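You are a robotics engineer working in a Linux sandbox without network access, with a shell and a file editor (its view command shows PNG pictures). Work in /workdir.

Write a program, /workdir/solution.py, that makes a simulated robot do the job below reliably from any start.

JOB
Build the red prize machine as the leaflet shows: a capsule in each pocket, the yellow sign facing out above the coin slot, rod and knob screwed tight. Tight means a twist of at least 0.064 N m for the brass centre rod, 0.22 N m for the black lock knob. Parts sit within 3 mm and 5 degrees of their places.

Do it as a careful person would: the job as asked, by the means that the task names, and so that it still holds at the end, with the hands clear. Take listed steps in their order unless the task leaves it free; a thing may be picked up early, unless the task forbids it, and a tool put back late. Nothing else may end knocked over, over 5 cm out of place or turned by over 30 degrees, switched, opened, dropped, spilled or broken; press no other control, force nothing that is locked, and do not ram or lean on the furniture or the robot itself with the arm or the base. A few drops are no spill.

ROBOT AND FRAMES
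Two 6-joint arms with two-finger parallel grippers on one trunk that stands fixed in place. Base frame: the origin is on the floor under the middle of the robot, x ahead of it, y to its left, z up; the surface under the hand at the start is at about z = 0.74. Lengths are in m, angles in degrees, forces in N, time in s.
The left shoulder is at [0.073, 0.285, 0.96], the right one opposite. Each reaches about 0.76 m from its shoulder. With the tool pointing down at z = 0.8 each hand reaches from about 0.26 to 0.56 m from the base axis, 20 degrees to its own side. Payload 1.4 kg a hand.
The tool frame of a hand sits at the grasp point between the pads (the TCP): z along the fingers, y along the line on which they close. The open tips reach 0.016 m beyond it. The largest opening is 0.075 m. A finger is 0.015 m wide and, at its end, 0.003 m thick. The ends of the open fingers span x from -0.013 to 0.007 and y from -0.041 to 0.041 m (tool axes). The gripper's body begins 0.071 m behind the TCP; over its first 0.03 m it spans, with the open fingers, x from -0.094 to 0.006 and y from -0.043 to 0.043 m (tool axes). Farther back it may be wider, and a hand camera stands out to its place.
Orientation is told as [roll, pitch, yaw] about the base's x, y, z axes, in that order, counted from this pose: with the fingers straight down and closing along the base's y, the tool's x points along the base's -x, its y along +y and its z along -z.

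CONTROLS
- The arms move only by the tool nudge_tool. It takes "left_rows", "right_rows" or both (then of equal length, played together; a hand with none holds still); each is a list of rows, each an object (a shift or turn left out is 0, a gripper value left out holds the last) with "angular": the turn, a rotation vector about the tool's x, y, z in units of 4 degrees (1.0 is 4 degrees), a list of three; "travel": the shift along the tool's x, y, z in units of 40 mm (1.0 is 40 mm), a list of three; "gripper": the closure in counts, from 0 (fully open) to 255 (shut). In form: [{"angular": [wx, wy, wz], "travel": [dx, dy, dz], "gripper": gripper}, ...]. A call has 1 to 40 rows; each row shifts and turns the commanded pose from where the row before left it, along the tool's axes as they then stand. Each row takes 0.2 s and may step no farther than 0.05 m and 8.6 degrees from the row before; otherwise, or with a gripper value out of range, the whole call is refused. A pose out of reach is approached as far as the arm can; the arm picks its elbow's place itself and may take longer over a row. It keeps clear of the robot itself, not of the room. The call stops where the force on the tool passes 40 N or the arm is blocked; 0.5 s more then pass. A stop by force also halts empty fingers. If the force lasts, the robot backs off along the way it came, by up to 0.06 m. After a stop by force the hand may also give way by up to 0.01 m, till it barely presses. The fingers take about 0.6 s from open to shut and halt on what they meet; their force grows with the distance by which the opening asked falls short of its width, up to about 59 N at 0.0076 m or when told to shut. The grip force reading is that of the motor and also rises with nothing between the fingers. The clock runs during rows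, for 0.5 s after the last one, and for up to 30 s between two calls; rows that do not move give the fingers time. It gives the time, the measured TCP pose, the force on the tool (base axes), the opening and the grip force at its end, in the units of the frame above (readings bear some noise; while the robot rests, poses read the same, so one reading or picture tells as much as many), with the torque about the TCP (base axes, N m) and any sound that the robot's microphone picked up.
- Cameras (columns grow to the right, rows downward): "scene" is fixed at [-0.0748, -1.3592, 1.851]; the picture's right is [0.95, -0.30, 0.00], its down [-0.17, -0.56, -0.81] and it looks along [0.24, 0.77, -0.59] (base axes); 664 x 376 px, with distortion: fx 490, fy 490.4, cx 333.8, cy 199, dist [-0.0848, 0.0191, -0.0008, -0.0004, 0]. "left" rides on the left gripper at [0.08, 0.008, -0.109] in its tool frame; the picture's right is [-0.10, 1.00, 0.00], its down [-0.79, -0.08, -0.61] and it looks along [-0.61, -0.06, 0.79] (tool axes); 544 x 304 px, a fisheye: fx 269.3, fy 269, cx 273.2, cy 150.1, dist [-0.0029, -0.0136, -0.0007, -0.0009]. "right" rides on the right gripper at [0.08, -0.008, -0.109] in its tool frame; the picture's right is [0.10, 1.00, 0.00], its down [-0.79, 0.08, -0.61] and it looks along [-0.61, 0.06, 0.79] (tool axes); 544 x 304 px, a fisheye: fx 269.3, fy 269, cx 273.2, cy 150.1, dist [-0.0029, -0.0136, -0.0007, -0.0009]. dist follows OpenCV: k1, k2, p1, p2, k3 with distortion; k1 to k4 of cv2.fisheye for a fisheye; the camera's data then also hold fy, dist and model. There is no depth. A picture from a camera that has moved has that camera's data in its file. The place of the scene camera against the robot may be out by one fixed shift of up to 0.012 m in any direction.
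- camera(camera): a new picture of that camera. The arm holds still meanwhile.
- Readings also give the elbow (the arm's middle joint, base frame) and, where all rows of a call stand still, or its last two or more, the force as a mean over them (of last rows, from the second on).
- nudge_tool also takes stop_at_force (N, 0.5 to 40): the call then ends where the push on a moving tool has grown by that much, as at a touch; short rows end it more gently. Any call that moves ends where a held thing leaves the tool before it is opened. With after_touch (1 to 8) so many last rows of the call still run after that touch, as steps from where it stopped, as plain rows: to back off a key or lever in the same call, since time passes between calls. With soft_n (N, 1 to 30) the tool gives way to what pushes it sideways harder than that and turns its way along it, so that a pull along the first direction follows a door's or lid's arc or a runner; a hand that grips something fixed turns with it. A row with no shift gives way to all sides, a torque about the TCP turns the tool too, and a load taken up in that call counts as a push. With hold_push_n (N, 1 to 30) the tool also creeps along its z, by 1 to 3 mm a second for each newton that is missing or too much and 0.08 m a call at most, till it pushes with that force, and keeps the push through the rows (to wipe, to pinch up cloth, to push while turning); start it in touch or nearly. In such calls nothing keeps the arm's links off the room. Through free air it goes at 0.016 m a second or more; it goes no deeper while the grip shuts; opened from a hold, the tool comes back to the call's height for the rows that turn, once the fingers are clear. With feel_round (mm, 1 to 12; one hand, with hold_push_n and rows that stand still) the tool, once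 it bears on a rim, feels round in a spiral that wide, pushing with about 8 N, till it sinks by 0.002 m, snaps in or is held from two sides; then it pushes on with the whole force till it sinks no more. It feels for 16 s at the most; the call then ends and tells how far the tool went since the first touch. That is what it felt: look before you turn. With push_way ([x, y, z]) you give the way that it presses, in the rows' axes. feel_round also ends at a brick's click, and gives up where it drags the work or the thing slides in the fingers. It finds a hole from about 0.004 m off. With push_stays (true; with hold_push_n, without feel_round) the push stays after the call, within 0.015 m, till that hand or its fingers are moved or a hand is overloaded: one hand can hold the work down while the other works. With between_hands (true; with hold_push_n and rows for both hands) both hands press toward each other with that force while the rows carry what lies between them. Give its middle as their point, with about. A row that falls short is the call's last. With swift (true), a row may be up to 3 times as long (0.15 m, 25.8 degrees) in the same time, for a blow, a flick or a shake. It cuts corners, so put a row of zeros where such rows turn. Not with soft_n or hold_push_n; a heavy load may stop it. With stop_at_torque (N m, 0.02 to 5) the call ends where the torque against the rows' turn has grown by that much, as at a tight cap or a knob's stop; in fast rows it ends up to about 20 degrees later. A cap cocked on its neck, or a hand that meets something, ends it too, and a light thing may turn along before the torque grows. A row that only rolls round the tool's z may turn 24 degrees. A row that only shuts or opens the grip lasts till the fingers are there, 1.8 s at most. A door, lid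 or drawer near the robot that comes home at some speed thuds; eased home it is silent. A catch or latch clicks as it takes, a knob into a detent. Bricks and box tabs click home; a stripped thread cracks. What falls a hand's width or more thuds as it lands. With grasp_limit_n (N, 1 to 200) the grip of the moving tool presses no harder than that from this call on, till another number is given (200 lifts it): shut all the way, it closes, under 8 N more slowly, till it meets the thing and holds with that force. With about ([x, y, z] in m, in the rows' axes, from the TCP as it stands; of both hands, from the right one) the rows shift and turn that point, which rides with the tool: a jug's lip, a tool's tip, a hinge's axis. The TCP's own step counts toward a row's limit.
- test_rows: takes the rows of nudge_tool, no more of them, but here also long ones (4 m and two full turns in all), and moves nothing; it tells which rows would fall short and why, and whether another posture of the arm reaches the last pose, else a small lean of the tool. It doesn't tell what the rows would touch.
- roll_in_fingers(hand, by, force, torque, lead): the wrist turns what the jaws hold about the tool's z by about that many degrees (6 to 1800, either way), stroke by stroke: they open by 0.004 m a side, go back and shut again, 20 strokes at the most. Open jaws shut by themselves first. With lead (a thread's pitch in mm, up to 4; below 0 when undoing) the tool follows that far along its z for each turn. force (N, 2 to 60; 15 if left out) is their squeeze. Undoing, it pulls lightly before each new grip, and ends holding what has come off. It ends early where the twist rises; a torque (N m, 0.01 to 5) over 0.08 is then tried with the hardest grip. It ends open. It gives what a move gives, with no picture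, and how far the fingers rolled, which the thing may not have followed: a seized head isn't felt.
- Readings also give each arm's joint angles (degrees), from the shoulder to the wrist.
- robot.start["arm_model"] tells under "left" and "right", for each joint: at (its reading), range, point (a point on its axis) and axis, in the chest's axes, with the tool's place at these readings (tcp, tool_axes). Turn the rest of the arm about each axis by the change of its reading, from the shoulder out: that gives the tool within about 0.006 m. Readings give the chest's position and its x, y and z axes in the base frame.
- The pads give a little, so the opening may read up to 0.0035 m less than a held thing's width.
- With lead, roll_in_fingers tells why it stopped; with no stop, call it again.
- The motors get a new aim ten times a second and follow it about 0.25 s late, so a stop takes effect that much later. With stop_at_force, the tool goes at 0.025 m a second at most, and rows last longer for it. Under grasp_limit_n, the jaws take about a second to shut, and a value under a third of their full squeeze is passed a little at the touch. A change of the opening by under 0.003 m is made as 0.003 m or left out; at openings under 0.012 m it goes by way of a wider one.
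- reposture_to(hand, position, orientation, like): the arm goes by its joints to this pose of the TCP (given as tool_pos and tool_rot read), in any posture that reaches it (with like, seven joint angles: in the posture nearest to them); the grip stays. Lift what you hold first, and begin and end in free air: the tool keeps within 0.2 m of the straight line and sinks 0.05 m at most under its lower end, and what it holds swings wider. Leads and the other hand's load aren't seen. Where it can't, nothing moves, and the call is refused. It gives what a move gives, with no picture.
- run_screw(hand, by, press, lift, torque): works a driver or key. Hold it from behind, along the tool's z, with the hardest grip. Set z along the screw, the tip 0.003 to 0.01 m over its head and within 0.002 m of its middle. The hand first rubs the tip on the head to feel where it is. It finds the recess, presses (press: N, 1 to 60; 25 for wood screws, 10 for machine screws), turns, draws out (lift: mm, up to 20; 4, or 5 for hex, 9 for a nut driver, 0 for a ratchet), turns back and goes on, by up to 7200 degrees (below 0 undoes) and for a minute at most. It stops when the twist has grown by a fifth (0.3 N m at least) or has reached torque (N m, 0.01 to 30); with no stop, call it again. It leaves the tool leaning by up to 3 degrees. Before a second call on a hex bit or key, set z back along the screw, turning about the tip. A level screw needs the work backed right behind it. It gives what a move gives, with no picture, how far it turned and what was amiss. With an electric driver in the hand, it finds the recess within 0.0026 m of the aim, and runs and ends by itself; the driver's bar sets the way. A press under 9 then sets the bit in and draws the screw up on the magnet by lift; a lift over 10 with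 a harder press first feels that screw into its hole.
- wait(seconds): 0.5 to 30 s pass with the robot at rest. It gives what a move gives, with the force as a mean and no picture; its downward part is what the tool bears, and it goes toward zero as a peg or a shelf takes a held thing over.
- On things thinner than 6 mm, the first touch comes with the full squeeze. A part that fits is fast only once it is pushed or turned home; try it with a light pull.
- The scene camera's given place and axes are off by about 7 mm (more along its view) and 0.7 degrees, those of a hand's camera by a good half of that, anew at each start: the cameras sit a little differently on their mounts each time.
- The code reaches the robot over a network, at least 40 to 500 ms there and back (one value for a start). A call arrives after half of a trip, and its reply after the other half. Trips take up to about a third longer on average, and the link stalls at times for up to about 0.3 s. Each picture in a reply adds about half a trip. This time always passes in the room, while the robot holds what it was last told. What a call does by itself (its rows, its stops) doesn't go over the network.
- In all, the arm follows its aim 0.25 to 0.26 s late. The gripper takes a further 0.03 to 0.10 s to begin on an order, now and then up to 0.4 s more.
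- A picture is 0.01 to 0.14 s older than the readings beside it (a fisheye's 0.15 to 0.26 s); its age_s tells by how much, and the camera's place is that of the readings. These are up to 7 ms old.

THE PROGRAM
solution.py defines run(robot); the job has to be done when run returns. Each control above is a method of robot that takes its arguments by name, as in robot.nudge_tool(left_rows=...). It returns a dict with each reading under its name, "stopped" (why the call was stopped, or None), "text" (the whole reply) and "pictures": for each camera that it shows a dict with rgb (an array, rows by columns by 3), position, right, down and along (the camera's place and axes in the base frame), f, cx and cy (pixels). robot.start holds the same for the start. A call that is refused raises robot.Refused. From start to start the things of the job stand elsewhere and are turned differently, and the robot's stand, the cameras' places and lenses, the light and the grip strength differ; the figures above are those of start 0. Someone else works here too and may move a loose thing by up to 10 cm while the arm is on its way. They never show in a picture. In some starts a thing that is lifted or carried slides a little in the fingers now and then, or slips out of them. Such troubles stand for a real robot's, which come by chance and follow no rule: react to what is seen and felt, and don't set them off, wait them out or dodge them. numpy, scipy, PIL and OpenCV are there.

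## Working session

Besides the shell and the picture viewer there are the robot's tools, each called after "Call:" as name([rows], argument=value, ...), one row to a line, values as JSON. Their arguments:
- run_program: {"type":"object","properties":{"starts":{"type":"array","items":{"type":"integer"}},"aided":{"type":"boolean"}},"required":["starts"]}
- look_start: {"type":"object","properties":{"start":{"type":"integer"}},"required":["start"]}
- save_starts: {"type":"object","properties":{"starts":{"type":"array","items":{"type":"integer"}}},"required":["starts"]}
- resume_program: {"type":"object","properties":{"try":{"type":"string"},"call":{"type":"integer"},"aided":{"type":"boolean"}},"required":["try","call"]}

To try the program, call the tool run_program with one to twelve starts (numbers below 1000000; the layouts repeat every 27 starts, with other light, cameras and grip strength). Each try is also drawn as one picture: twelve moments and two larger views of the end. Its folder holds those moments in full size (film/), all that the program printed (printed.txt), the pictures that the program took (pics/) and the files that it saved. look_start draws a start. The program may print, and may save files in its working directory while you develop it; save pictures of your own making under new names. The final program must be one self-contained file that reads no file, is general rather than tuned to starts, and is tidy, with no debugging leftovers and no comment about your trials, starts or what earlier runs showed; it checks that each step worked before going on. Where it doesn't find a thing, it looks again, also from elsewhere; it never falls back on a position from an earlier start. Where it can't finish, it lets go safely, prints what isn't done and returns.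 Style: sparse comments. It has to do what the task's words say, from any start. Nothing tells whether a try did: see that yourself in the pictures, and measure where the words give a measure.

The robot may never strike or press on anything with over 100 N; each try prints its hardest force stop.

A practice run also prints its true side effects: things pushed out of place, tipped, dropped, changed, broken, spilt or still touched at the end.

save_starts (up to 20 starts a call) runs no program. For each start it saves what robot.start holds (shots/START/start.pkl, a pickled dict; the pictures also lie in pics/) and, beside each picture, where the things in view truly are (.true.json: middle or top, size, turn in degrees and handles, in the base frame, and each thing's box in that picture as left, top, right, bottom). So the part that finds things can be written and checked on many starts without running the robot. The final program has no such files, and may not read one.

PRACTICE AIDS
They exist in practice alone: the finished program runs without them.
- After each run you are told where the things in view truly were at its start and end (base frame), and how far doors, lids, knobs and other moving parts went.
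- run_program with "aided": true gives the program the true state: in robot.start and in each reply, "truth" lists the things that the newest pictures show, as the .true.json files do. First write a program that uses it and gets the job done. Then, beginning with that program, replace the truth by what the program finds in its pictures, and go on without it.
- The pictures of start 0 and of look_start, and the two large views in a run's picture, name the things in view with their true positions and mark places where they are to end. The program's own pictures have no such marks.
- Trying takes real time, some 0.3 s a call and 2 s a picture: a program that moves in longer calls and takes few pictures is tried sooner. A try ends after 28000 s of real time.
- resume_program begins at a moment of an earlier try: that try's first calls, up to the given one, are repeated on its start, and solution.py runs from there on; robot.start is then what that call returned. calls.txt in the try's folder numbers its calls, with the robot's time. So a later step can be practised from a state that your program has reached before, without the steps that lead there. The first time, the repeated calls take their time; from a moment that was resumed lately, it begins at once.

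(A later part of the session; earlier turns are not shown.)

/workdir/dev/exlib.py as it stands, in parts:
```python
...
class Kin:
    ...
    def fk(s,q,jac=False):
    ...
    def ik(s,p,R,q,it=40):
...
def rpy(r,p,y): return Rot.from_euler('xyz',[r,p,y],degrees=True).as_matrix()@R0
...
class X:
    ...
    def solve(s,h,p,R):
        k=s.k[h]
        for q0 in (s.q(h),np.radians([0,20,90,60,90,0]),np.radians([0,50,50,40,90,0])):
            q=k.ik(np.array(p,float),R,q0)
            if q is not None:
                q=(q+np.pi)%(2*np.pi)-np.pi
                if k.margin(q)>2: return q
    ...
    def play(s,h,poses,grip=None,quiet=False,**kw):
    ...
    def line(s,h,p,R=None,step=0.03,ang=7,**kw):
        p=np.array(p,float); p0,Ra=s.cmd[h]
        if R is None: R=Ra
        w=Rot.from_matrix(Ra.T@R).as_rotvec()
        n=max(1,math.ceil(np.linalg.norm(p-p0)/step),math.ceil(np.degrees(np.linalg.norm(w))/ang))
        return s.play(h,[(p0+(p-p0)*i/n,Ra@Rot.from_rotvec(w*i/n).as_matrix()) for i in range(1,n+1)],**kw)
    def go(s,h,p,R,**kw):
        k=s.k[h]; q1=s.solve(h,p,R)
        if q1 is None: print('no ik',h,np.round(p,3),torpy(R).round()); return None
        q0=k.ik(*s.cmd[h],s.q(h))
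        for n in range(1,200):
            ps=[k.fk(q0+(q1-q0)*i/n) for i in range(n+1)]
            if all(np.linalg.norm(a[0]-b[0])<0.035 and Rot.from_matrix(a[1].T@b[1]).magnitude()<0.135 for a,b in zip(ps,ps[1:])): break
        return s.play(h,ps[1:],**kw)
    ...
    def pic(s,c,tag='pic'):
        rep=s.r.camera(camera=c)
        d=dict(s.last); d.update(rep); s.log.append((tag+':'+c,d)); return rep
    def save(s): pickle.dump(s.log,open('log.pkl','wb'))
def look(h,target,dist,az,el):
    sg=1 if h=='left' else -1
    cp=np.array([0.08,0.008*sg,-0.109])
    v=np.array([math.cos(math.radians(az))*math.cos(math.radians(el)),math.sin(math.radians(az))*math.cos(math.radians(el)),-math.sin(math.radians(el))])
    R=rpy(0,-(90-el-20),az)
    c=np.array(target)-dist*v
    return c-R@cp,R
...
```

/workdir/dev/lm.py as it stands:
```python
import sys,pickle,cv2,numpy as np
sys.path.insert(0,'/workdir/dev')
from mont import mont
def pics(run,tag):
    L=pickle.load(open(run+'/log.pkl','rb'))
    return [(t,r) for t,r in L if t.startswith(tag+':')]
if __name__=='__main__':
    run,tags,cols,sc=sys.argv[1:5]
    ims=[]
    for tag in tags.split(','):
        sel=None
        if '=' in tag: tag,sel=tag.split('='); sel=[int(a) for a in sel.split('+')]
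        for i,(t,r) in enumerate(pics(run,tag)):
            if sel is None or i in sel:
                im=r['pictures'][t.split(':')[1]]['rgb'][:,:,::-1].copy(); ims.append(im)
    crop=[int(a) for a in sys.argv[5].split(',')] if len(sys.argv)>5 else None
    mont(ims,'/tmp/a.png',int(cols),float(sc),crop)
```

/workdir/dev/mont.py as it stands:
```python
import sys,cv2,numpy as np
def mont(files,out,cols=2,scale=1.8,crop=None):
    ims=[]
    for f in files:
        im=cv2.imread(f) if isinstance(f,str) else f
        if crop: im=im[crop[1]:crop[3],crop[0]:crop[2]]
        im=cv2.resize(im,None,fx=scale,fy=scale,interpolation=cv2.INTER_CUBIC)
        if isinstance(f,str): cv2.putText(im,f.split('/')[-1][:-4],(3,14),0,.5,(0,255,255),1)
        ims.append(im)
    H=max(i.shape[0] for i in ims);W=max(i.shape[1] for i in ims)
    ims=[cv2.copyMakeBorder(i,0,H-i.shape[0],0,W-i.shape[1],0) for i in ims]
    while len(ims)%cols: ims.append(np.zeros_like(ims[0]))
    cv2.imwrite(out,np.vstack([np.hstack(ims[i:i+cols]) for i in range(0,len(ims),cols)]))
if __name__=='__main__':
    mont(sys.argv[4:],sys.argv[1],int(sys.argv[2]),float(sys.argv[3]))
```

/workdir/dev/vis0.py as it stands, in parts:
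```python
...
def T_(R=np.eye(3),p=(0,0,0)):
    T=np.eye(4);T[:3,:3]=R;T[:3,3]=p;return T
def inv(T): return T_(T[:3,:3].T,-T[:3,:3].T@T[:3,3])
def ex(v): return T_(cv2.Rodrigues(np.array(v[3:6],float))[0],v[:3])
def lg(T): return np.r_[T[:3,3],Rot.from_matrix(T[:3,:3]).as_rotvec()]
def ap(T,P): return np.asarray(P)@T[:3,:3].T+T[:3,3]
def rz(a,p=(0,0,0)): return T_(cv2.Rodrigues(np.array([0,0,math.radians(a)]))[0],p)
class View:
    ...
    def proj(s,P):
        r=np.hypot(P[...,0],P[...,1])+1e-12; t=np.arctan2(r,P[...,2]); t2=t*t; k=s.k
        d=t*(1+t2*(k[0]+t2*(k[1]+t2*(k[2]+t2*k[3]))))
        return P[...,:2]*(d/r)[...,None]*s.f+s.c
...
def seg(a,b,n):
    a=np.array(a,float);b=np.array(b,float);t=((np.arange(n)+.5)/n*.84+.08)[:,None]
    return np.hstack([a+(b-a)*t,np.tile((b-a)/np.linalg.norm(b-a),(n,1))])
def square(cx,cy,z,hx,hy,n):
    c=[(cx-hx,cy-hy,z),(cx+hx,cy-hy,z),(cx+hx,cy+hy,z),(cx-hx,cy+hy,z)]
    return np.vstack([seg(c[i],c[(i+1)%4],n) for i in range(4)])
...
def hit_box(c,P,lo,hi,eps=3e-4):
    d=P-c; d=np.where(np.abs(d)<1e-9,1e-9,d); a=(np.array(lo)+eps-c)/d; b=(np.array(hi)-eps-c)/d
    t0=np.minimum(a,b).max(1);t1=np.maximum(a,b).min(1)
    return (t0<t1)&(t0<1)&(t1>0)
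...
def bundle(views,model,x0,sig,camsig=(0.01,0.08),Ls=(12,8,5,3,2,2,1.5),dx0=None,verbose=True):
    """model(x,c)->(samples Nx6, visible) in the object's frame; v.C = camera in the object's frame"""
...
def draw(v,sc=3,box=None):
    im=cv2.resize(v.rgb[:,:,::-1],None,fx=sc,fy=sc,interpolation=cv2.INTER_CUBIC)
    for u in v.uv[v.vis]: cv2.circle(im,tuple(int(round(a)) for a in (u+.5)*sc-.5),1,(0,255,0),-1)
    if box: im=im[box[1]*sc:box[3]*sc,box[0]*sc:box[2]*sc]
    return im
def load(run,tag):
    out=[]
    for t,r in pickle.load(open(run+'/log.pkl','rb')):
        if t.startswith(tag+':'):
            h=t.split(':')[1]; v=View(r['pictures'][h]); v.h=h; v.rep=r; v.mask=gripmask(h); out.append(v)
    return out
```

View /tmp/a.png

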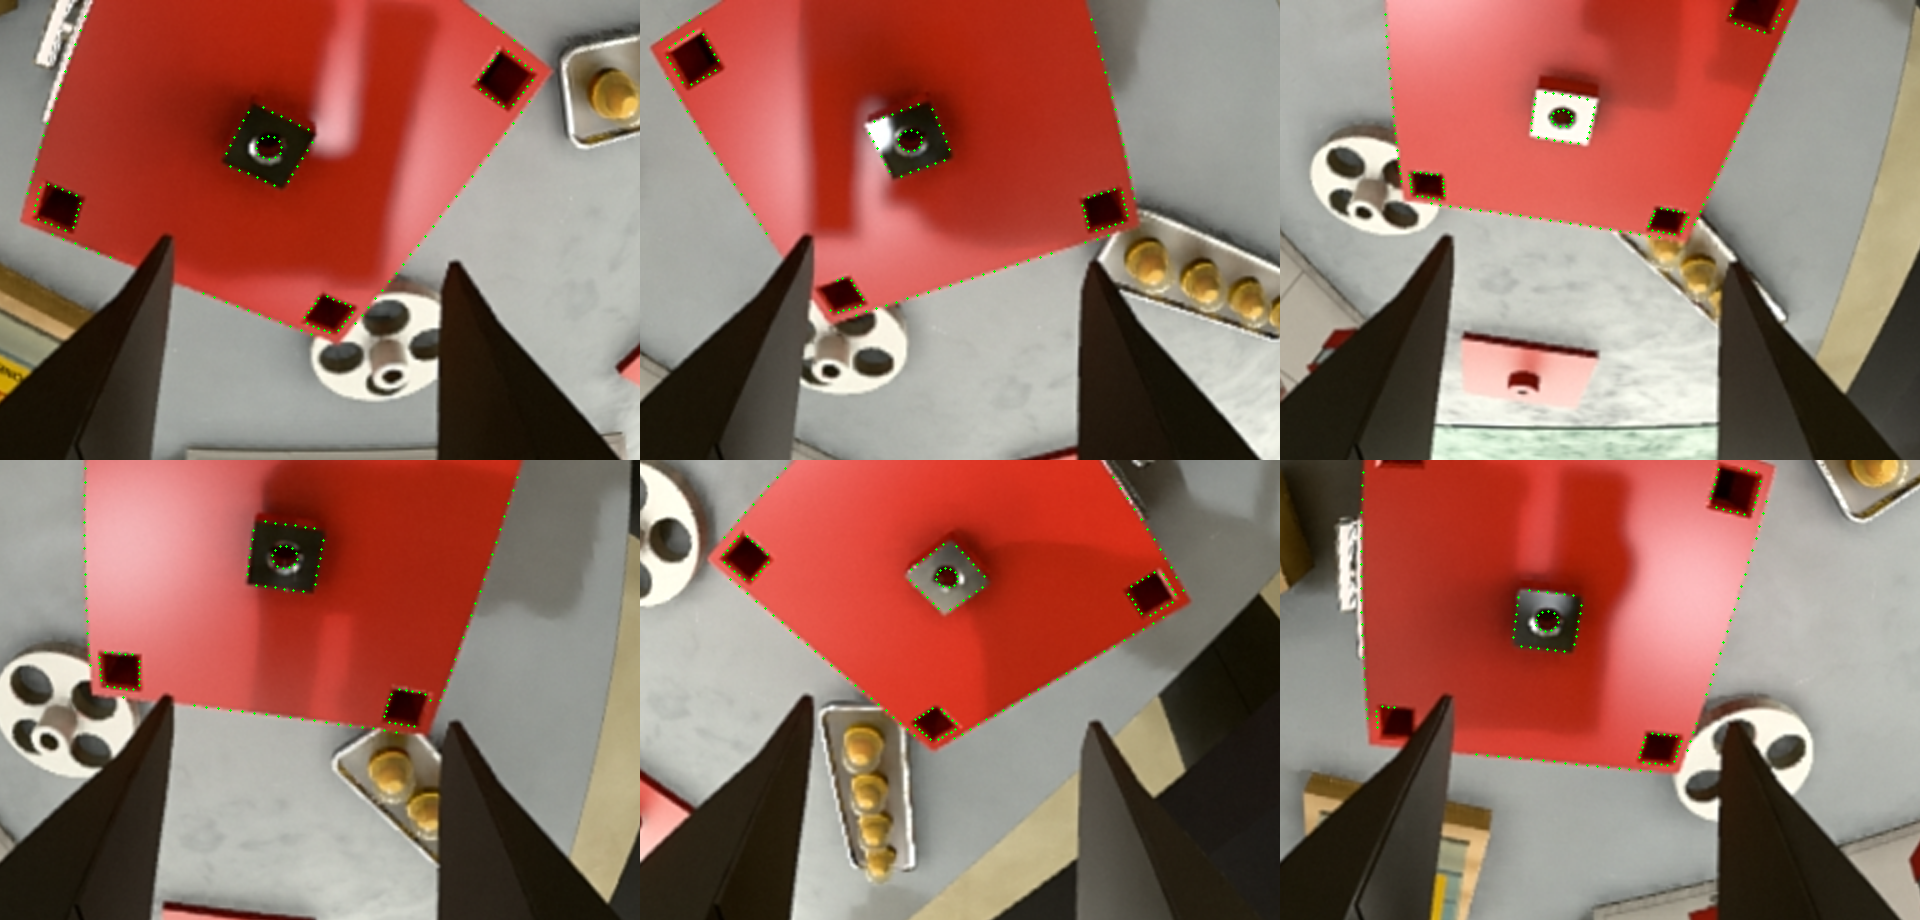

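```bash
cd /workdir/dev && cat > e4.py <<'E'
def run(robot):
    x=X(robot); rng=np.random.default_rng(1)
    th={t['name']:t for t in robot.start['truth']['things']} if isinstance(robot.start['truth'],dict) else {t['name']:t for t in robot.start['truth']}
    B=np.array(th['prize machine base']['centre'])
    park={'left':[0.25,0.45,1.0],'right':[0.25,-0.45,1.0]}
    try:
        for h in park: x.go(h,park[h],rpy(0,0,0),quiet=True)
        for h in park:
            n=0
            while n<36:
                sg=1 if h=='left' else -1
                tgt=B+rng.uniform(-0.06,0.06,3)*[1,1,0]
                c=np.array([rng.uniform(0.17,0.55),sg*rng.uniform(-0.1,0.36),rng.uniform(0.98,1.12)])
                v=tgt-c; d=np.linalg.norm(v)
                az=np.degrees(np.arctan2(v[1],v[0])); el=np.degrees(np.arcsin(-v[2]/d))
                p,R=look(h,tgt,d,az,el); R2=Rot.from_rotvec(v/d*rng.uniform(-1.2,1.2)).as_matrix()
                p=c+R2@(p-c); R=R2@R
                if p[2]<0.93 or -R[2,2]<0.6 or d>0.42 or p[0]<0.24 or x.solve(h,p,R) is None: continue
                x.go(h,p,R,quiet=True); x.play(h,[x.cmd[h]],quiet=True); x.pic(h,'cal'); n+=1
            if h=='left' and abs(B[0]-0.36)<0.002:
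                x.go(h,[0.45,0.15,0.95],rpy(0,-10,-20))
                for az,el,d in [(-28,60,0.17),(-28,45,0.17),(-70,55,0.16),(10,55,0.16),(-28,68,0.15),(-100,55,0.16)]:
                    p,R=look(h,[0.53,0.053,0.76],d,az,el); p[2]=max(p[2],0.81)
                    if x.solve(h,p,R) is None: continue
                    x.go(h,p,R,quiet=True); x.pic(h,'wheel')
                x.go(h,[0.45,0.15,0.97],rpy(0,-10,-20))
            x.go(h,park[h],rpy(0,0,0),quiet=True)
    finally: x.save()
E
cat exlib.py e4.py > ../solution.py
```

```text
(no output)
```

Call:
run_program(starts=[0,7,14], aided=true)

```text
start 0: the program ran to its end; ended at 271 s after 228 calls; force stops 0; side effects: none; picture: runs/006_start0/film.png
truly, at the start (base frame, m): prize machine base middle [0.36, -0.057, 0.791], turned -20.0 degrees; pocket wheel middle [0.53, 0.053, 0.758], turned -73.0 degrees; yellow capsule middle [0.265, 0.257, 0.76], turned -61.0 degrees; yellow capsule middle [0.288, 0.216, 0.76], turned -61.0 degrees; yellow capsule middle [0.311, 0.175, 0.76], turned -61.0 degrees; yellow capsule middle [0.334, 0.134, 0.76], turned -61.0 degrees; corner post middle [0.311, -0.196, 0.807], turned -90.0 degrees; corner post middle [0.311, -0.232, 0.807], turned -90.0 degrees; corner post middle [0.311, -0.268, 0.807], turned -90.0 degrees; corner post middle [0.311, -0.304, 0.807], turned -90.0 degrees; sign pane middle [0.523, -0.191, 0.795], turned -118.0 degrees; plain pane middle [0.554, -0.207, 0.795], turned -118.0 degrees; plain pane middle [0.586, -0.224, 0.795], turned -118.0 degrees; plain pane middle [0.618, -0.241, 0.795], turned -118.0 degrees; prize machine lid middle [0.503, 0.358, 0.754], turned -21.0 degrees; brass centre rod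 middle [0.311, -0.34, 0.811], turned -90.0 degrees
truly, at the end (base frame, m): prize machine base middle [0.36, -0.057, 0.791], turned -20.0 degrees; pocket wheel middle [0.53, 0.053, 0.758], turned -73.0 degrees; yellow capsule middle [0.265, 0.257, 0.76], turned -61.0 degrees; yellow capsule middle [0.288, 0.216, 0.76], turned -61.0 degrees; yellow capsule middle [0.311, 0.175, 0.76], turned -61.0 degrees; yellow capsule middle [0.334, 0.134, 0.76], turned -61.0 degrees; corner post middle [0.311, -0.196, 0.807], turned -90.0 degrees; corner post middle [0.311, -0.232, 0.807], turned -90.0 degrees; corner post middle [0.311, -0.268, 0.807], turned -90.0 degrees; corner post middle [0.311, -0.304, 0.807], turned -90.0 degrees; sign pane middle [0.523, -0.191, 0.795], turned -118.0 degrees; plain pane middle [0.554, -0.207, 0.795], turned -118.0 degrees; plain pane middle [0.586, -0.224, 0.795], turned -118.0 degrees; plain pane middle [0.618, -0.241, 0.795], turned -118.0 degrees; prize machine lid middle [0.503, 0.358, 0.754], turned -21.0 degrees; brass centre rod middle [0.311, -0.34, 0.811], turned -90.0 degrees
l [0.45 0.15 0.95] e [-2.5 -1.   1.2] [-0.3 -0.1 -0.6] F [-1.1, 0.6, -0.9] w 0.0751 
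l [0.45 0.15 0.97] e [-1.9 -2.5 -0.8] [-0.   0.2 -0.3] F [-2.2, 1.0, -1.4] w 0.0751

start 7: the program ran to its end; ended at 355 s after 220 calls; force stops 0; side effects: none; picture: runs/006_start7/film.png
truly, at the start (base frame, m): prize machine base middle [0.438, 0.042, 0.791], turned -172.0 degrees; pocket wheel middle [0.661, 0.088, 0.758], turned -82.0 degrees; yellow capsule middle [0.465, 0.349, 0.76], turned -110.0 degrees; yellow capsule middle [0.45, 0.304, 0.76], turned -110.0 degrees; yellow capsule middle [0.434, 0.26, 0.76], turned -110.0 degrees; yellow capsule middle [0.418, 0.216, 0.76], turned -110.0 degrees; corner post middle [0.356, -0.106, 0.807], turned -91.0 degrees; corner post middle [0.355, -0.142, 0.807], turned -91.0 degrees; corner post middle [0.354, -0.178, 0.807], turned -91.0 degrees; corner post middle [0.354, -0.214, 0.807], turned -91.0 degrees; sign pane middle [0.47, -0.144, 0.795], turned -117.0 degrees; plain pane middle [0.502, -0.161, 0.795], turned -117.0 degrees; plain pane middle [0.534, -0.177, 0.795], turned -117.0 degrees; plain pane middle [0.566, -0.194, 0.795], turned -117.0 degrees; prize machine lid middle [0.613, 0.34, 0.754], turned 161.0 degrees; brass centre rod middle [0.353, -0.25, 0.811], turned -91.0 degrees
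truly, at the end (base frame, m): prize machine base middle [0.438, 0.042, 0.791], turned -172.0 degrees; pocket wheel middle [0.661, 0.088, 0.758], turned -82.0 degrees; yellow capsule middle [0.465, 0.349, 0.76], turned -110.0 degrees; yellow capsule middle [0.45, 0.304, 0.76], turned -110.0 degrees; yellow capsule middle [0.434, 0.26, 0.76], turned -110.0 degrees; yellow capsule middle [0.418, 0.216, 0.76], turned -110.0 degrees; corner post middle [0.356, -0.106, 0.807], turned -91.0 degrees; corner post middle [0.355, -0.142, 0.807], turned -91.0 degrees; corner post middle [0.354, -0.178, 0.807], turned -91.0 degrees; corner post middle [0.354, -0.214, 0.807], turned -91.0 degrees; sign pane middle [0.47, -0.144, 0.795], turned -117.0 degrees; plain pane middle [0.502, -0.161, 0.795], turned -117.0 degrees; plain pane middle [0.534, -0.177, 0.795], turned -117.0 degrees; plain pane middle [0.566, -0.194, 0.795], turned -117.0 degrees; prize machine lid middle [0.613, 0.34, 0.754], turned 161.0 degrees; brass centre rod middle [0.353, -0.25, 0.811], turned -91.0 degrees

start 14: the program ran to its end; ended at 286 s after 220 calls; force stops 0; side effects: none; picture: runs/006_start14/film.png
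truly, at the start (base frame, m): prize machine base middle [0.408, -0.048, 0.791], turned -91.0 degrees; pocket wheel middle [0.445, 0.115, 0.758], turned -100.0 degrees; yellow capsule middle [0.317, 0.261, 0.76], turned -96.0 degrees; yellow capsule middle [0.312, 0.215, 0.76], turned -96.0 degrees; yellow capsule middle [0.307, 0.168, 0.76], turned -96.0 degrees; yellow capsule middle [0.302, 0.121, 0.76], turned -96.0 degrees; corner post middle [0.281, -0.223, 0.807], turned -73.0 degrees; corner post middle [0.291, -0.257, 0.807], turned -73.0 degrees; corner post middle [0.301, -0.292, 0.807], turned -73.0 degrees; corner post middle [0.311, -0.326, 0.807], turned -73.0 degrees; sign pane middle [0.452, -0.32, 0.795], turned -76.0 degrees; plain pane middle [0.487, -0.311, 0.795], turned -76.0 degrees; plain pane middle [0.522, -0.303, 0.795], turned -76.0 degrees; plain pane middle [0.557, -0.294, 0.795], turned -76.0 degrees; prize machine lid middle [0.488, 0.294, 0.754], turned -69.0 degrees; brass centre rod middle [0.322, -0.361, 0.811], turned -73.0 degrees
truly, at the end (base frame, m): prize machine base middle [0.408, -0.048, 0.791], turned -91.0 degrees; pocket wheel middle [0.445, 0.115, 0.758], turned -100.0 degrees; yellow capsule middle [0.317, 0.261, 0.76], turned -96.0 degrees; yellow capsule middle [0.312, 0.215, 0.76], turned -96.0 degrees; yellow capsule middle [0.307, 0.168, 0.76], turned -96.0 degrees; yellow capsule middle [0.302, 0.121, 0.76], turned -96.0 degrees; corner post middle [0.281, -0.223, 0.807], turned -73.0 degrees; corner post middle [0.291, -0.257, 0.807], turned -73.0 degrees; corner post middle [0.301, -0.292, 0.807], turned -73.0 degrees; corner post middle [0.311, -0.326, 0.807], turned -73.0 degrees; sign pane middle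 [0.452, -0.32, 0.795], turned -76.0 degrees; plain pane middle [0.487, -0.311, 0.795], turned -76.0 degrees; plain pane middle [0.522, -0.303, 0.795], turned -76.0 degrees; plain pane middle [0.557, -0.294, 0.795], turned -76.0 degrees; prize machine lid middle [0.488, 0.294, 0.754], turned -69.0 degrees; brass centre rod middle [0.322, -0.361, 0.811], turned -73.0 degrees
```

```bash
cd /workdir/dev && cat > m2.py <<'E'
from vis0 import *
from mont import mont
import sys
def outer(x,c):
    H=x[0]; h=0.07
    S=np.vstack([square(0,0,H,h,h,24),square(0,0,0,h,h,16)]+[seg((a*h,b*h,0),(a*h,b*h,H),12) for a in(-1,1) for b in(-1,1)])
    return S,~hit_box(c,S[:,:3],(-h,-h,0),(h,h,H))&~hit_box(c,S[:,:3],(-.035,-.093,0),(.035,-.06,H-.003))
def full(x,c):
    S,vis=outer(x,c); H,a,s,d,hd=x
    S2=np.vstack([square(i*a,j*a,H,s,s,4) for i in(-1,1) for j in(-1,1)]+[square(0,0,H+hd,d,d,5)])
    return np.vstack([S,S2]),np.r_[vis,np.ones(len(S2),bool)]
def coarse(v,model,x):
    # search camera rotation on a grid by the red silhouette edge strength
    im=v.im; red=(im[...,0]-im[...,1])/(im[...,0]+im[...,1]+20)
    red=cv2.GaussianBlur(red,(0,0),2); gx=cv2.Sobel(red,5,1,0);gy=cv2.Sobel(red,5,0,1); G=np.dstack([gx,gy])*(v.mask==0)[...,None]
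    S,vis=model(x,v.C[:3,3]); S=S[vis]; Ci=inv(v.C); P=ap(Ci,S[:,:3]); Q=ap(Ci,S[:,:3]+1e-3*S[:,3:])
    g=np.radians(np.arange(-9,9.1,.75)); W=np.array(np.meshgrid(g,g,g[::4])).reshape(3,-1).T
    R=Rot.from_rotvec(W).as_matrix(); uv=v.proj(np.einsum('kji,nj->kni',R,P)); t=v.proj(Q)-v.proj(P); n=t[:,::-1]*[1,-1]/np.linalg.norm(t,axis=1)[:,None]
    iu=np.round(uv).astype(int); ok=(iu[...,0]>=0)&(iu[...,0]<544)&(iu[...,1]>=0)&(iu[...,1]<304)
    sc=(np.abs((G[iu[...,1].clip(0,303),iu[...,0].clip(0,543)]*n).sum(-1))*ok).sum(1)
    v.C=v.C@T_(R[np.argmax(sc)])
if __name__=='__main__':
  out={}
  for s,(cx,cy,yaw) in {0:(0.36,-0.057,-20),7:(0.438,0.042,-172),14:(0.408,-0.048,-91)}.items():
    V=load(f'../runs/006_start{s}','cal')
    TB=rz(yaw,np.array([cx,cy,0.74])+rz(yaw)[:3,1]*0.011)
    for v in V:
        v.C=inv(TB)@v.T; coarse(v,outer,[0.092]); bundle([v],outer,[0.092],[1e-5],Ls=(8,6,4,3),verbose=False)
    x,sg=bundle(V,full,[0.092,0.0575,0.008,0.011,0.010],[.003]*5,Ls=(3,2,2,1.5),verbose=False)
    print(x*1000,sg*1000,np.median([np.median(np.abs(v.r)) for v in V]),np.sort([len(v.r)/v.vis.sum() for v in V]).round(2)[:10])
    out[s]=[(v.h,v.T,TB@v.C,{k:v.rep[k] for k in v.rep if k not in('pictures','truth','text')},len(v.r)/v.vis.sum(),len(v.r)) for v in V]
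  pickle.dump(out,open('cal.pkl','wb'))
E
time python3 m2.py
cat > m3.py <<'E'
from vis0 import *
from kin0 import Kin
from exlib import rpy
from scipy.optimize import least_squares
np.set_printoptions(suppress=True,linewidth=150)
D=pickle.load(open('cal.pkl','rb')); st=pickle.load(open('../shots/0/start.pkl','rb'))
for s,L in D.items():
  for h in('left','right'):
    k=Kin(st,h); O=[o for o in L if o[0]==h and o[4]>0.7 and o[5]>120]
    M=[inv(T_(rpy(*o[3][h+'_tool_rot']),o[3][h+'_tool_pos']))@o[1] for o in O]
    m=np.mean([lg(inv(M[0])@a) for a in M],0); M=M[0]@ex(m)
    if s==0: print(M.round(5))
    Q=[]
    for o in O:
        Tt=o[1]@inv(M); Q.append(k.ik(Tt[:3,3],Tt[:3,:3],np.radians(o[3][h+'_joint angles'])[k.idx]))
    def grav(q):
        p,R,J,P=k.fk(q,True); ms=[(0.5*(P[1]+P[2]),1.2,2),(0.5*(P[2]+P[3]),1.0,3),(P[3],0.4,4),(P[4],0.35,5),(P[5]+R[:,2]*0.03,0.7,6)]
        return np.array([sum(np.cross(c-P[i],[0,0,-9.81*m_])@J[3:,i] for c,m_,n in ms if i<n) for i in range(6)])
    G=np.array([grav(q) for q in Q])
    def res(x,use):
        r=[]
        for o,q,g in zip(O,Q,G):
            p,R=k.fk(q+x[:6]+use[0]*x[18:24]*g+use[1]*x[24:30]*(q-np.mean(Q,0))); T=ex(x[6:12])@T_(R,p)@M@ex(x[12:18])
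            Ci=inv(T)@o[2]; d=lg(Ci); 
            tgt=np.array([0,-0.08,0.25]); r.append(np.r_[(ap(Ci,tgt)-tgt)*1000,np.degrees(d[3:])*3])
        return np.r_[np.ravel(r),x/np.r_[[.1]*6,[.002]*3,[.01]*3,[.01]*3,[.03]*3,[.02]*6,[.03]*6]]
    for use in[(0,0),(1,0),(1,1)]:
        f=least_squares(res,np.zeros(30),args=(use,),loss='soft_l1'); r=f.fun[:-30].reshape(-1,6); x=f.x
        print(s,h,len(O),use,'rms mm',np.sqrt((r[:,:3]**2).mean(0)).round(2),'deg',(np.sqrt((r[:,3:]**2).mean(0))/3).round(2))
        if use==(1,0): print('   dq',np.degrees(x[:6]).round(2),'world',(x[6:9]*1000).round(1),np.degrees(x[9:12]).round(2),'cam',(x[12:15]*1000).round(1),np.degrees(x[15:18]).round(2),'sag',np.degrees(x[18:24]).round(2))
E
time python3 m3.py
```

```text
[89.13124619 57.11175312  7.65969268 11.46595377 10.16400629] [0.11649044 0.01983073 0.01829267 0.02249032 0.04220848] 0.1543042693115581 [0.74 0.88 0.9  0.9  0.92 0.92 0.94 0.96 0.96 0.96]
[89.36051315 57.05522777  7.44262837 11.58649587 10.5080462 ] [0.10505482 0.01980997 0.01828467 0.02296183 0.04131472] 0.16299354521799314 [0.69 0.83 0.85 0.85 0.87 0.89 0.93 0.93 0.93 0.96]
[89.6041653  57.12593394  7.46429534 11.63136235 10.20557637] [0.10317736 0.0212426  0.01911548 0.02259827 0.04118538] 0.18381122700883473 [0.66 0.94 0.94 0.94 0.94 0.94 0.95 0.95 0.96 0.96]
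[[-0.09707 -0.78717 -0.60905  0.07964]
 [ 0.99528 -0.07755 -0.0584   0.00844]
 [-0.00126 -0.61185  0.79098 -0.10875]
 [ 0.       0.       0.       1.     ]]
0 left 35 (0, 0) rms mm [0.52 0.51 0.72] deg [0.18 0.23 0.16]
0 left 35 (1, 0) rms mm [0.51 0.5  0.67] deg [0.18 0.23 0.16]
   dq [ 1.29  0.25  0.13 -1.67  2.7  -0.65] world [-0.2 -0.6 -1.8] [-0.07 -0.23  0.04] cam [ 2.4  1.6 -4.1] [-0.11  0.25  0.07] sag [ 0.    0.01 -0.02  0.36  0.12  0.  ]
0 left 35 (1, 1) rms mm [0.56 0.47 0.61] deg [0.18 0.23 0.15]
[[ 0.09855 -0.78656 -0.6096   0.08062]
 [ 0.99513  0.07806  0.06016 -0.0083 ]
 [ 0.00027 -0.61256  0.79042 -0.10869]
 [ 0.       0.       0.       1.     ]]
0 right 34 (0, 0) rms mm [0.89 0.86 1.09] deg [0.51 0.46 0.3 ]
0 right 34 (1, 0) rms mm [0.86 0.8  0.95] deg [0.54 0.4  0.21]
   dq [-0.85  0.01 -1.43 -3.11 -2.98 -4.37] world [-0.  -3.   0.4] [-0.2  -0.77 -0.18] cam [ 0.  -4.6  4.5] [-0.27 -0.03 -0.43] sag [-0.    0.07  0.3   0.8   2.44  0.  ]
0 right 34 (1, 1) rms mm [0.92 0.75 0.94] deg [0.55 0.37 0.2 ]
7 left 34 (0, 0) rms mm [1.11 1.51 0.77] deg [0.55 0.39 0.24]
7 left 34 (1, 0) rms mm [1.   1.48 0.71] deg [0.54 0.39 0.25]
   dq [-0.77 -0.31 -0.16  1.8   0.62 -3.16] world [ 2.6  5.9 -0.5] [ 0.42  0.06 -1.  ] cam [ 4.7 -1.1 -3.4] [-0.05  0.12  0.06] sag [-0.    0.03  0.14  0.52  0.05  0.  ]
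7 left 34 (1, 1) rms mm [1.   1.43 0.66] deg [0.54 0.37 0.25]
7 right 35 (0, 0) rms mm [0.7  0.61 0.97] deg [0.18 0.23 0.18]
7 right 35 (1, 0) rms mm [0.66 0.53 0.95] deg [0.17 0.22 0.18]
   dq [-0.03 -0.1  -0.94  2.28  2.96  5.38] world [ 2.3 -7.7 -3.7] [-0.27  0.04  0.84] cam [ 0.5  2.5 -3.6] [-0.18 -0.37  0.13] sag [-0.    0.02  0.11  0.54  0.38  0.  ]
7 right 35 (1, 1) rms mm [0.65 0.55 0.92] deg [0.17 0.22 0.18]
14 left 36 (0, 0) rms mm [0.49 0.55 0.73] deg [0.26 0.39 0.18]
14 left 36 (1, 0) rms mm [0.5  0.53 0.67] deg [0.27 0.38 0.17]
   dq [-0.5  -0.29 -0.09  1.16  1.07  1.01] world [ 1.2  0.1 -2.7] [-0.07  0.04 -0.68] cam [-0.4  3.7 -4. ] [-0.57  0.22  0.09] sag [-0.    0.03  0.09  0.2  -0.03  0.  ]
14 left 36 (1, 1) rms mm [0.53 0.53 0.57] deg [0.27 0.39 0.17]
14 right 35 (0, 0) rms mm [0.82 0.6  0.9 ] deg [0.21 0.21 0.17]
14 right 35 (1, 0) rms mm [0.6  0.51 0.68] deg [0.19 0.22 0.17]
   dq [-2.26 -0.31 -1.45  4.47 -0.8  -2.4 ] world [  4.3 -10.4  -5.3] [-0.36  0.1   2.15] cam [-2.3 -0.4  1.6] [0.29 0.35 0.2 ] sag [0.   0.04 0.22 0.82 0.97 0.  ]
14 right 35 (1, 1) rms mm [0.6  0.5  0.68] deg [0.19 0.21 0.16]
real	0m56.716s
user	0m51.598s
sys	0m1.009s

real	1m2.033s
user	0m55.128s
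sys	0m0.164s
```

```bash
cd /workdir/dev && export OPENBLAS_NUM_THREADS=1 && cat > m4.py <<'E'
from vis0 import *
from kin0 import Kin
from exlib import rpy
np.set_printoptions(suppress=True,linewidth=170,precision=2)
D=pickle.load(open('cal.pkl','rb')); st=pickle.load(open('../shots/0/start.pkl','rb'))
img=np.full((6*170,6*300,3),255,np.uint8); row=0
for s,L in D.items():
  for h in('left','right'):
    k=Kin(st,h); O=[o for o in L if o[0]==h and o[4]>0.7 and o[5]>120]
    M=[inv(T_(rpy(*o[3][h+'_tool_rot']),o[3][h+'_tool_pos']))@o[1] for o in O]
    m=np.mean([lg(inv(M[0])@a) for a in M],0); M=M[0]@ex(m)
    Q=[]
    for o in O:
        Tt=o[1]@inv(M); Q.append(k.ik(Tt[:3,3],Tt[:3,:3],np.radians(o[3][h+'_joint angles'])[k.idx]))
    Q=np.array(Q)
    def grav(q):
        p,R,J,P=k.fk(q,True); ms=[(0.5*(P[1]+P[2]),1.2,2),(0.5*(P[2]+P[3]),1.0,3),(P[3],0.4,4),(P[4],0.35,5),(P[5]+R[:,2]*0.03+R[:,0]*0.005,0.7,6)]
        return np.array([sum(np.cross(c-P[i],[0,0,-9.81*m_])@J[3:,i] for c,m_,n in ms if i<n) for i in range(6)])
    G=np.array([grav(q) for q in Q]); dQ=np.sign(np.diff(Q,axis=0,prepend=Q[:1]))
    def res(x):
        r=[]
        for o,q,g,d in zip(O,Q,G,dQ):
            p,R=k.fk(q+x[:6]+x[18:24]*g+x[24:30]*np.tanh(g/0.05)+x[30:36]*d); T=ex(x[6:12])@T_(R,p)@M@ex(x[12:18])
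            Ci=inv(T)@o[2]; d=lg(Ci); tgt=np.array([0,-0.08,0.25]); r.append(np.r_[(ap(Ci,tgt)-tgt)*1000*[1,1,.5],np.degrees(d[3:])*2])
        return np.r_[np.ravel(r),x/np.r_[[.1]*6,[.001]*3,[.002,.002,.01],[.01]*3,[.02]*3,[.02]*6,[.03]*12]]
    x=np.zeros(36)
    for it in range(4):
        r=res(x); J=np.array([(res(x+1e-6*u)-r)/1e-6 for u in np.eye(36)]).T; x-=np.linalg.lstsq(J,r,rcond=None)[0]
    r=res(x)[:-36].reshape(-1,6)
    print(s,h,'rms',np.sqrt((r**2).mean(0))/[1,1,.5,2,2,2],'dq',np.degrees(x[:6]),'\n   sag',np.degrees(x[18:24]),'play',np.degrees(x[24:30]),'dir',np.degrees(x[30:36]),'\n   cam',x[12:15]*1000,np.degrees(x[15:18]),'world',x[6:9]*1000,np.degrees(x[9:12]))
print(G.min(0),G.max(0))
E
time python3 m4.py; python3 lm.py ../runs/006_start0 wheel 3 3 170,0,380,160
```

```text
0 left rms [0.42 0.41 0.69 0.19 0.21 0.16] dq [ 1.76  0.31 -0.1  -2.65  2.73 -0.55] 
   sag [-0.    0.    0.04  0.17  0.43  0.01] play [ 0.    0.03 -0.01  0.94  0.    0.22] dir [-0.05 -0.01 -0.   -0.01  0.04 -0.05] 
   cam [ 2.33  1.29 -3.97] [-0.12  0.28  0.16] world [-0.24  0.1  -0.55] [-0.03 -0.11  0.43]
0 right rms [0.73 0.75 1.02 0.55 0.41 0.24] dq [ 0.26 -0.23 -1.83 -3.07 -2.94 -4.63] 
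   sag [ 0.    0.08  0.4   0.5   0.67 -0.01] play [-0.   -0.02 -0.16  0.1   0.17 -0.22] dir [-0.08  0.    0.   -0.   -0.01  0.01] 
   cam [ 1.24 -3.43  3.46] [-0.14 -0.23 -0.45] world [-0.68 -0.75  0.44] [-0.18 -0.34 -1.4 ]
7 left rms [0.93 1.38 0.84 0.55 0.38 0.24] dq [-1.22 -0.17 -1.21  2.24  0.71 -3.26] 
   sag [ 0.    0.03  0.29  0.67  0.61 -0.  ] play [-0.   -0.01 -0.11 -0.12  0.05 -0.12] dir [-0.13  0.01 -0.05  0.01 -0.01 -0.06] 
   cam [ 4.76 -1.18 -2.84] [0.06 0.14 0.1 ] world [1.04 1.06 0.06] [ 0.18  0.   -1.35]
7 right rms [0.66 0.47 0.92 0.23 0.25 0.2 ] dq [-0.44  0.45 -0.93  1.4   2.93  5.19] 
   sag [-0.    0.01  0.11  0.62  0.29 -0.01] play [ 0.    0.04 -0.08  0.7   0.09 -0.3 ] dir [-0.09 -0.03 -0.01  0.   -0.05 -0.07] 
   cam [ 0.57  2.37 -3.43] [-0.13 -0.34 -0.02] world [ 0.87 -1.41 -0.6 ] [ 0.06 -0.02  0.96]
14 left rms [0.51 0.47 0.67 0.27 0.37 0.18] dq [-0.54 -0.05 -0.18  0.72  1.04  0.95] 
   sag [0.   0.02 0.14 0.11 0.24 0.  ] play [ 0.   -0.   -0.02  0.17  0.02  0.03] dir [-0.06 -0.04 -0.01  0.03 -0.01 -0.03] 
   cam [-0.16  3.19 -3.43] [-0.58  0.19  0.1 ] world [ 0.42  0.26 -0.42] [-0.07  0.05 -0.63]
14 right rms [0.58 0.69 0.61 0.26 0.25 0.21] dq [-2.62  0.2  -2.26  4.13 -0.72 -2.88] 
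   sag [ 0.    0.03  0.41  0.66  1.03 -0.  ] play [ 0.    0.02 -0.2   0.21  0.13  0.01] dir [-0.06  0.    0.01  0.01  0.05 -0.06] 
   cam [-1.74 -1.15  2.65] [0.38 0.3  0.15] world [ 1.63 -1.71 -0.65] [0.05 0.13 2.06]
[ 0.    1.81  4.75 -0.03 -0.26 -0.03] [ 0.   10.13  5.53  0.76  0.33  0.02]
real	0m8.038s
user	0m6.428s
sys	0m0.225s
```

View /tmp/a.png

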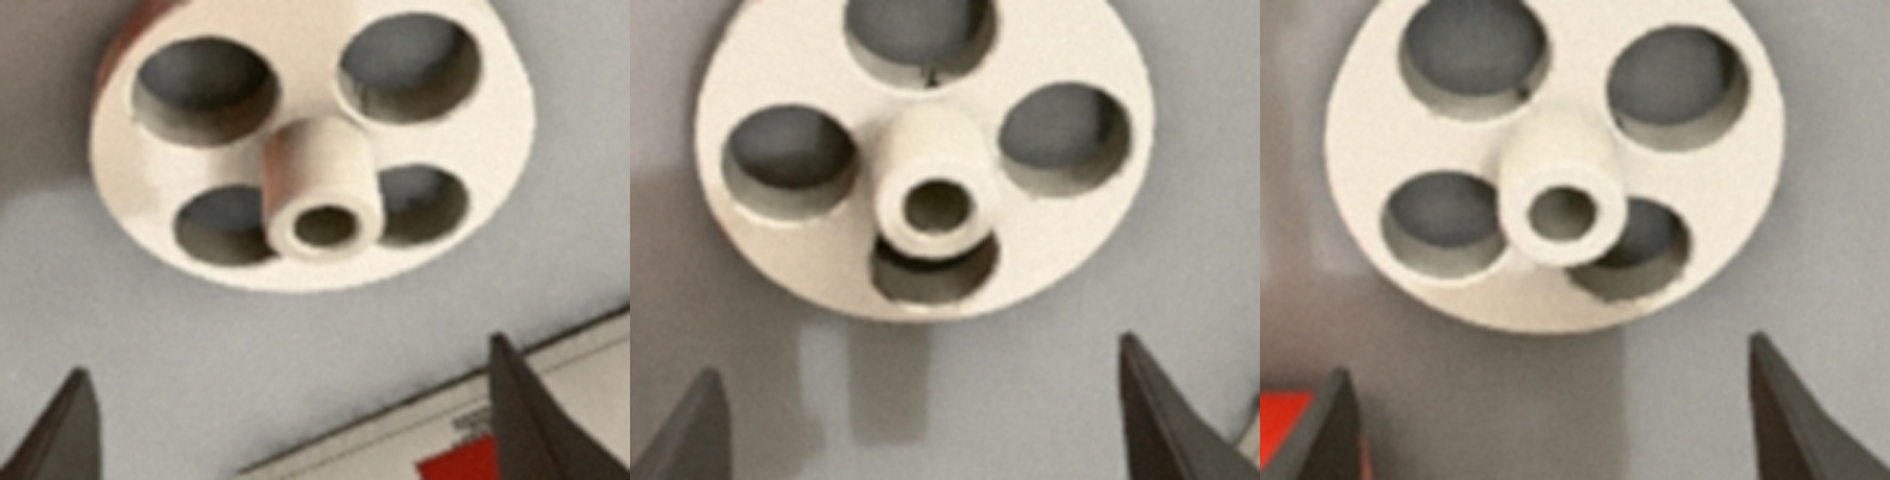

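```bash
cd /workdir/dev && export OPENBLAS_NUM_THREADS=1 && cat > m5.py <<'E'
exec(open('m4.py').read().split('    def res(x):')[0]+'''
    def run(mask):
        def res(x):
            r=[]
            for o,q,g,d in zip(O,Q,G,dQ):
                p,R=k.fk(q+x[:6]+x[18:24]*g+x[24:30]*np.sin(q)+x[30:36]*np.cos(q)+x[36:42]*np.sin(2*q)+x[42:48]*np.cos(2*q)); T=ex(x[6:12])@T_(R,p)@M@ex(x[12:18])
                Ci=inv(T)@o[2]; d=lg(Ci); tgt=np.array([0,-0.08,0.25]); r.append(np.r_[(ap(Ci,tgt)-tgt)*1000*[1,1,.5],np.degrees(d[3:])*2])
            return np.r_[np.ravel(r),x/np.r_[[.1]*6,[.001]*3,[.002,.002,.01],[.01]*3,[.02]*3,[.02]*6,np.array([.03]*24)*mask]]
        x=np.zeros(48)
        for it in range(3):
            r=res(x); J=np.array([(res(x+1e-6*u)-r)/1e-6 for u in np.eye(48)]).T; x-=np.linalg.lstsq(J,r,rcond=None)[0]
        return x,res(x)[:-48].reshape(-1,6)
    x,r=run(1.)
    print(s,h,'rms',np.sqrt((r**2).mean(0))/[1,1,.5,2,2,2],'dq',np.degrees(x[:6]),'sag',np.degrees(x[18:24])); print(np.degrees(x[24:]).reshape(4,6))
    x,r=run(1e-4)
    for o,q,g in zip(O,Q,G):
        T=inv(ex(x[6:12]))@o[2]@inv(M@ex(x[12:18])); dq=np.degrees(k.ik(T[:3,3],T[:3,:3],q)-q-x[:6])
        for j in range(6):
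            cv2.circle(img,(int(j*300+150+(q[j]-Q[:,j].mean())*70),int(row*170+85-dq[j]*40)),2,(255,0,0) if g[j]>0 else (0,0,255),-1)
            cv2.rectangle(img,(j*300,row*170),(j*300+300,row*170+170),(0,0,0)); cv2.line(img,(j*300,row*170+85),(j*300+300,row*170+85),(200,200,200))
    row+=1
cv2.imwrite('/tmp/a.png',img)
''')
E
time python3 m5.py
```

```text
0 left rms [0.48 0.43 0.75 0.18 0.22 0.18] dq [ 1.57 -0.18  0.53 -1.94  2.58 -0.58] sag [ 0.    0.05 -0.06  0.5   0.14  0.09]
[[-0.09  0.07  0.04 -0.22  0.11 -0.06]
 [ 0.2  -0.01 -0.34  0.18  0.27  0.08]
 [ 0.11 -0.06  0.12  0.03 -0.11  0.13]
 [-0.09  0.11  0.04 -0.31 -0.05 -0.08]]
0 right rms [0.77 0.71 0.99 0.57 0.38 0.24] dq [ 0.12 -0.44 -2.02 -2.39 -2.99 -4.8 ] sag [-0.    0.08  0.37  0.54 -0.02  0.05]
[[ 0.15 -0.58 -0.04 -0.39 -0.11  0.21]
 [-0.03  0.   -0.42  0.41  0.3   0.34]
 [ 0.    0.27  0.4   0.06  0.44 -0.13]
 [ 0.06 -0.12 -0.23  0.1  -0.25 -0.11]]
7 left rms [1.03 1.29 0.81 0.55 0.37 0.28] dq [-1.28  0.55 -2.44  2.38  0.47 -3.43] sag [ 0.   -0.01  0.31  0.23  0.03 -0.02]
[[ 0.27 -0.44  0.42  0.17 -0.08 -0.01]
 [-0.17  0.27  0.18  0.09  0.65  0.29]
 [-0.05  0.34 -0.22  0.23  0.03  0.14]
 [ 0.5  -0.57  0.07  0.   -0.33 -0.12]]
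7 right rms [0.65 0.6  0.97 0.22 0.25 0.19] dq [-0.57 -1.52 -1.11  1.91  2.79  5.25] sag [ 0.    0.27  0.17  0.6   0.1  -0.04]
[[ 0.35  0.13  0.21  0.14  0.15  0.02]
 [-0.27 -0.08 -0.36  0.03  0.18 -0.08]
 [ 0.11 -0.91  0.17 -0.07  0.12  0.06]
 [ 0.29  0.49  0.19 -0.07 -0.05  0.11]]
14 left rms [0.47 0.44 0.67 0.27 0.36 0.2 ] dq [-0.8  -0.03  1.17  0.68  0.86  0.91] sag [ 0.    0.04 -0.09  0.51  0.24  0.03]
[[ 0.04  0.08 -0.07  0.01  0.17 -0.03]
 [-0.05 -0.16 -0.1   0.06 -0.46  0.15]
 [ 0.29 -0.14 -0.09 -0.18  0.27  0.11]
 [ 0.09 -0.12 -0.14 -0.21 -0.05 -0.2 ]]
14 right rms [0.67 0.67 0.75 0.26 0.26 0.21] dq [-2.65 -0.18 -2.24  3.39 -0.77 -2.86] sag [ 0.    0.05  0.46  1.1   0.38 -0.01]
[[-0.52 -0.07 -0.18 -0.12 -0.1   0.02]
 [ 0.29  0.11  0.11  0.79 -0.07 -0.04]
 [ 0.14  0.02 -0.04 -0.18  0.36 -0.04]
 [-0.15  0.2   0.04 -0.67 -0.21  0.04]]
real	0m16.238s
user	0m13.236s
sys	0m0.144s
```

View /tmp/a.png

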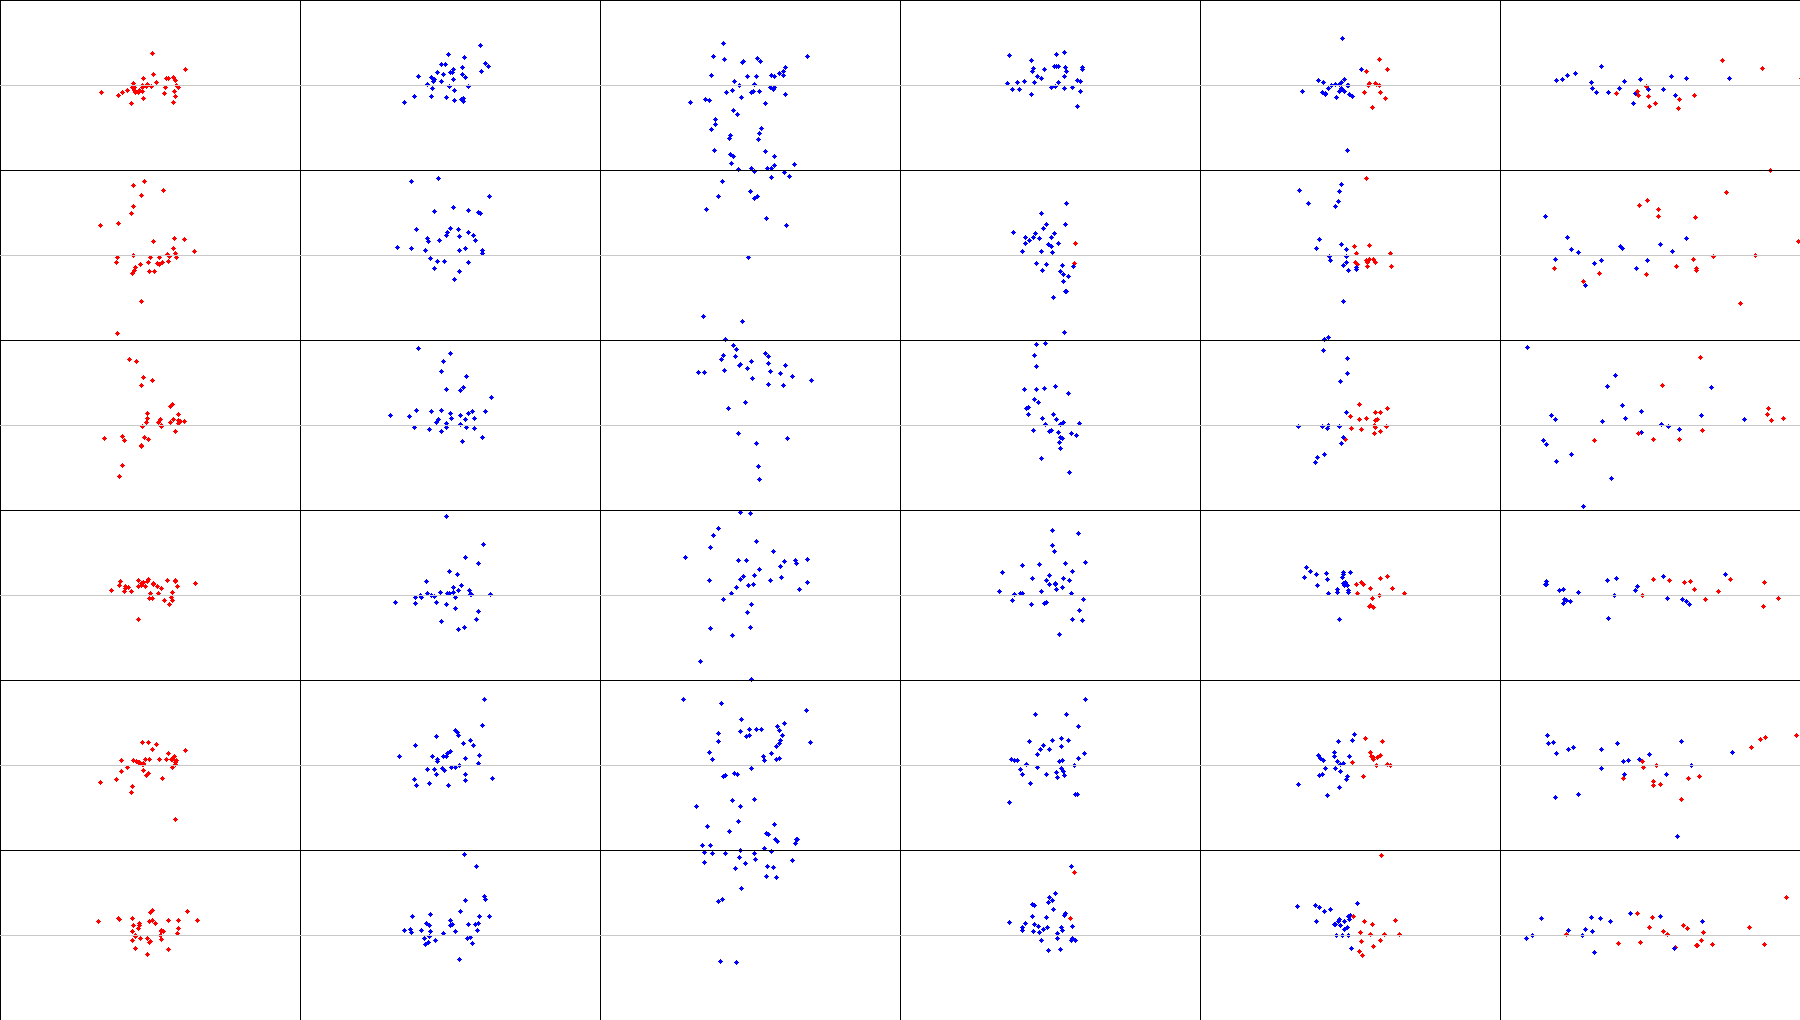

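```bash
cd /workdir/dev && export OPENBLAS_NUM_THREADS=1 && cat > m6.py <<'E'
from m2 import *
V=[v for v in load(f'../runs/006_start0','cal') if v.h=='right']
TB=rz(-20,np.array([0.36,-0.057,0.74])+rz(-20)[:3,1]*0.011)
V=[v for v in V if (inv(TB)@v.T)[1,3]<-0.16][:6]
for v in V:
    v.C=inv(TB)@v.T; coarse(v,outer,[0.09]); bundle([v],outer,[0.09],[1e-5],Ls=(8,6,4,3),verbose=False)
x,sg=bundle(V,full,[0.09,0.057,0.0075,0.0115,0.010],[.003]*5,Ls=(3,2,2,1.5))
ims=[]
for v in V:
    c=v.uv[v.vis].mean(0).astype(int); c=np.clip(c,[80,75],[460,229]); ims.append(draw(v,4,(c[0]-80,c[1]-75,c[0]+80,c[1]+75)))
mont(ims,'/tmp/a.png',3,1)
E
python3 m6.py
```

```text
fit [(179, 0.23), (169, 0.09), (234, 0.11), (147, 0.31), (189, 0.1), (207, 0.13)]
```

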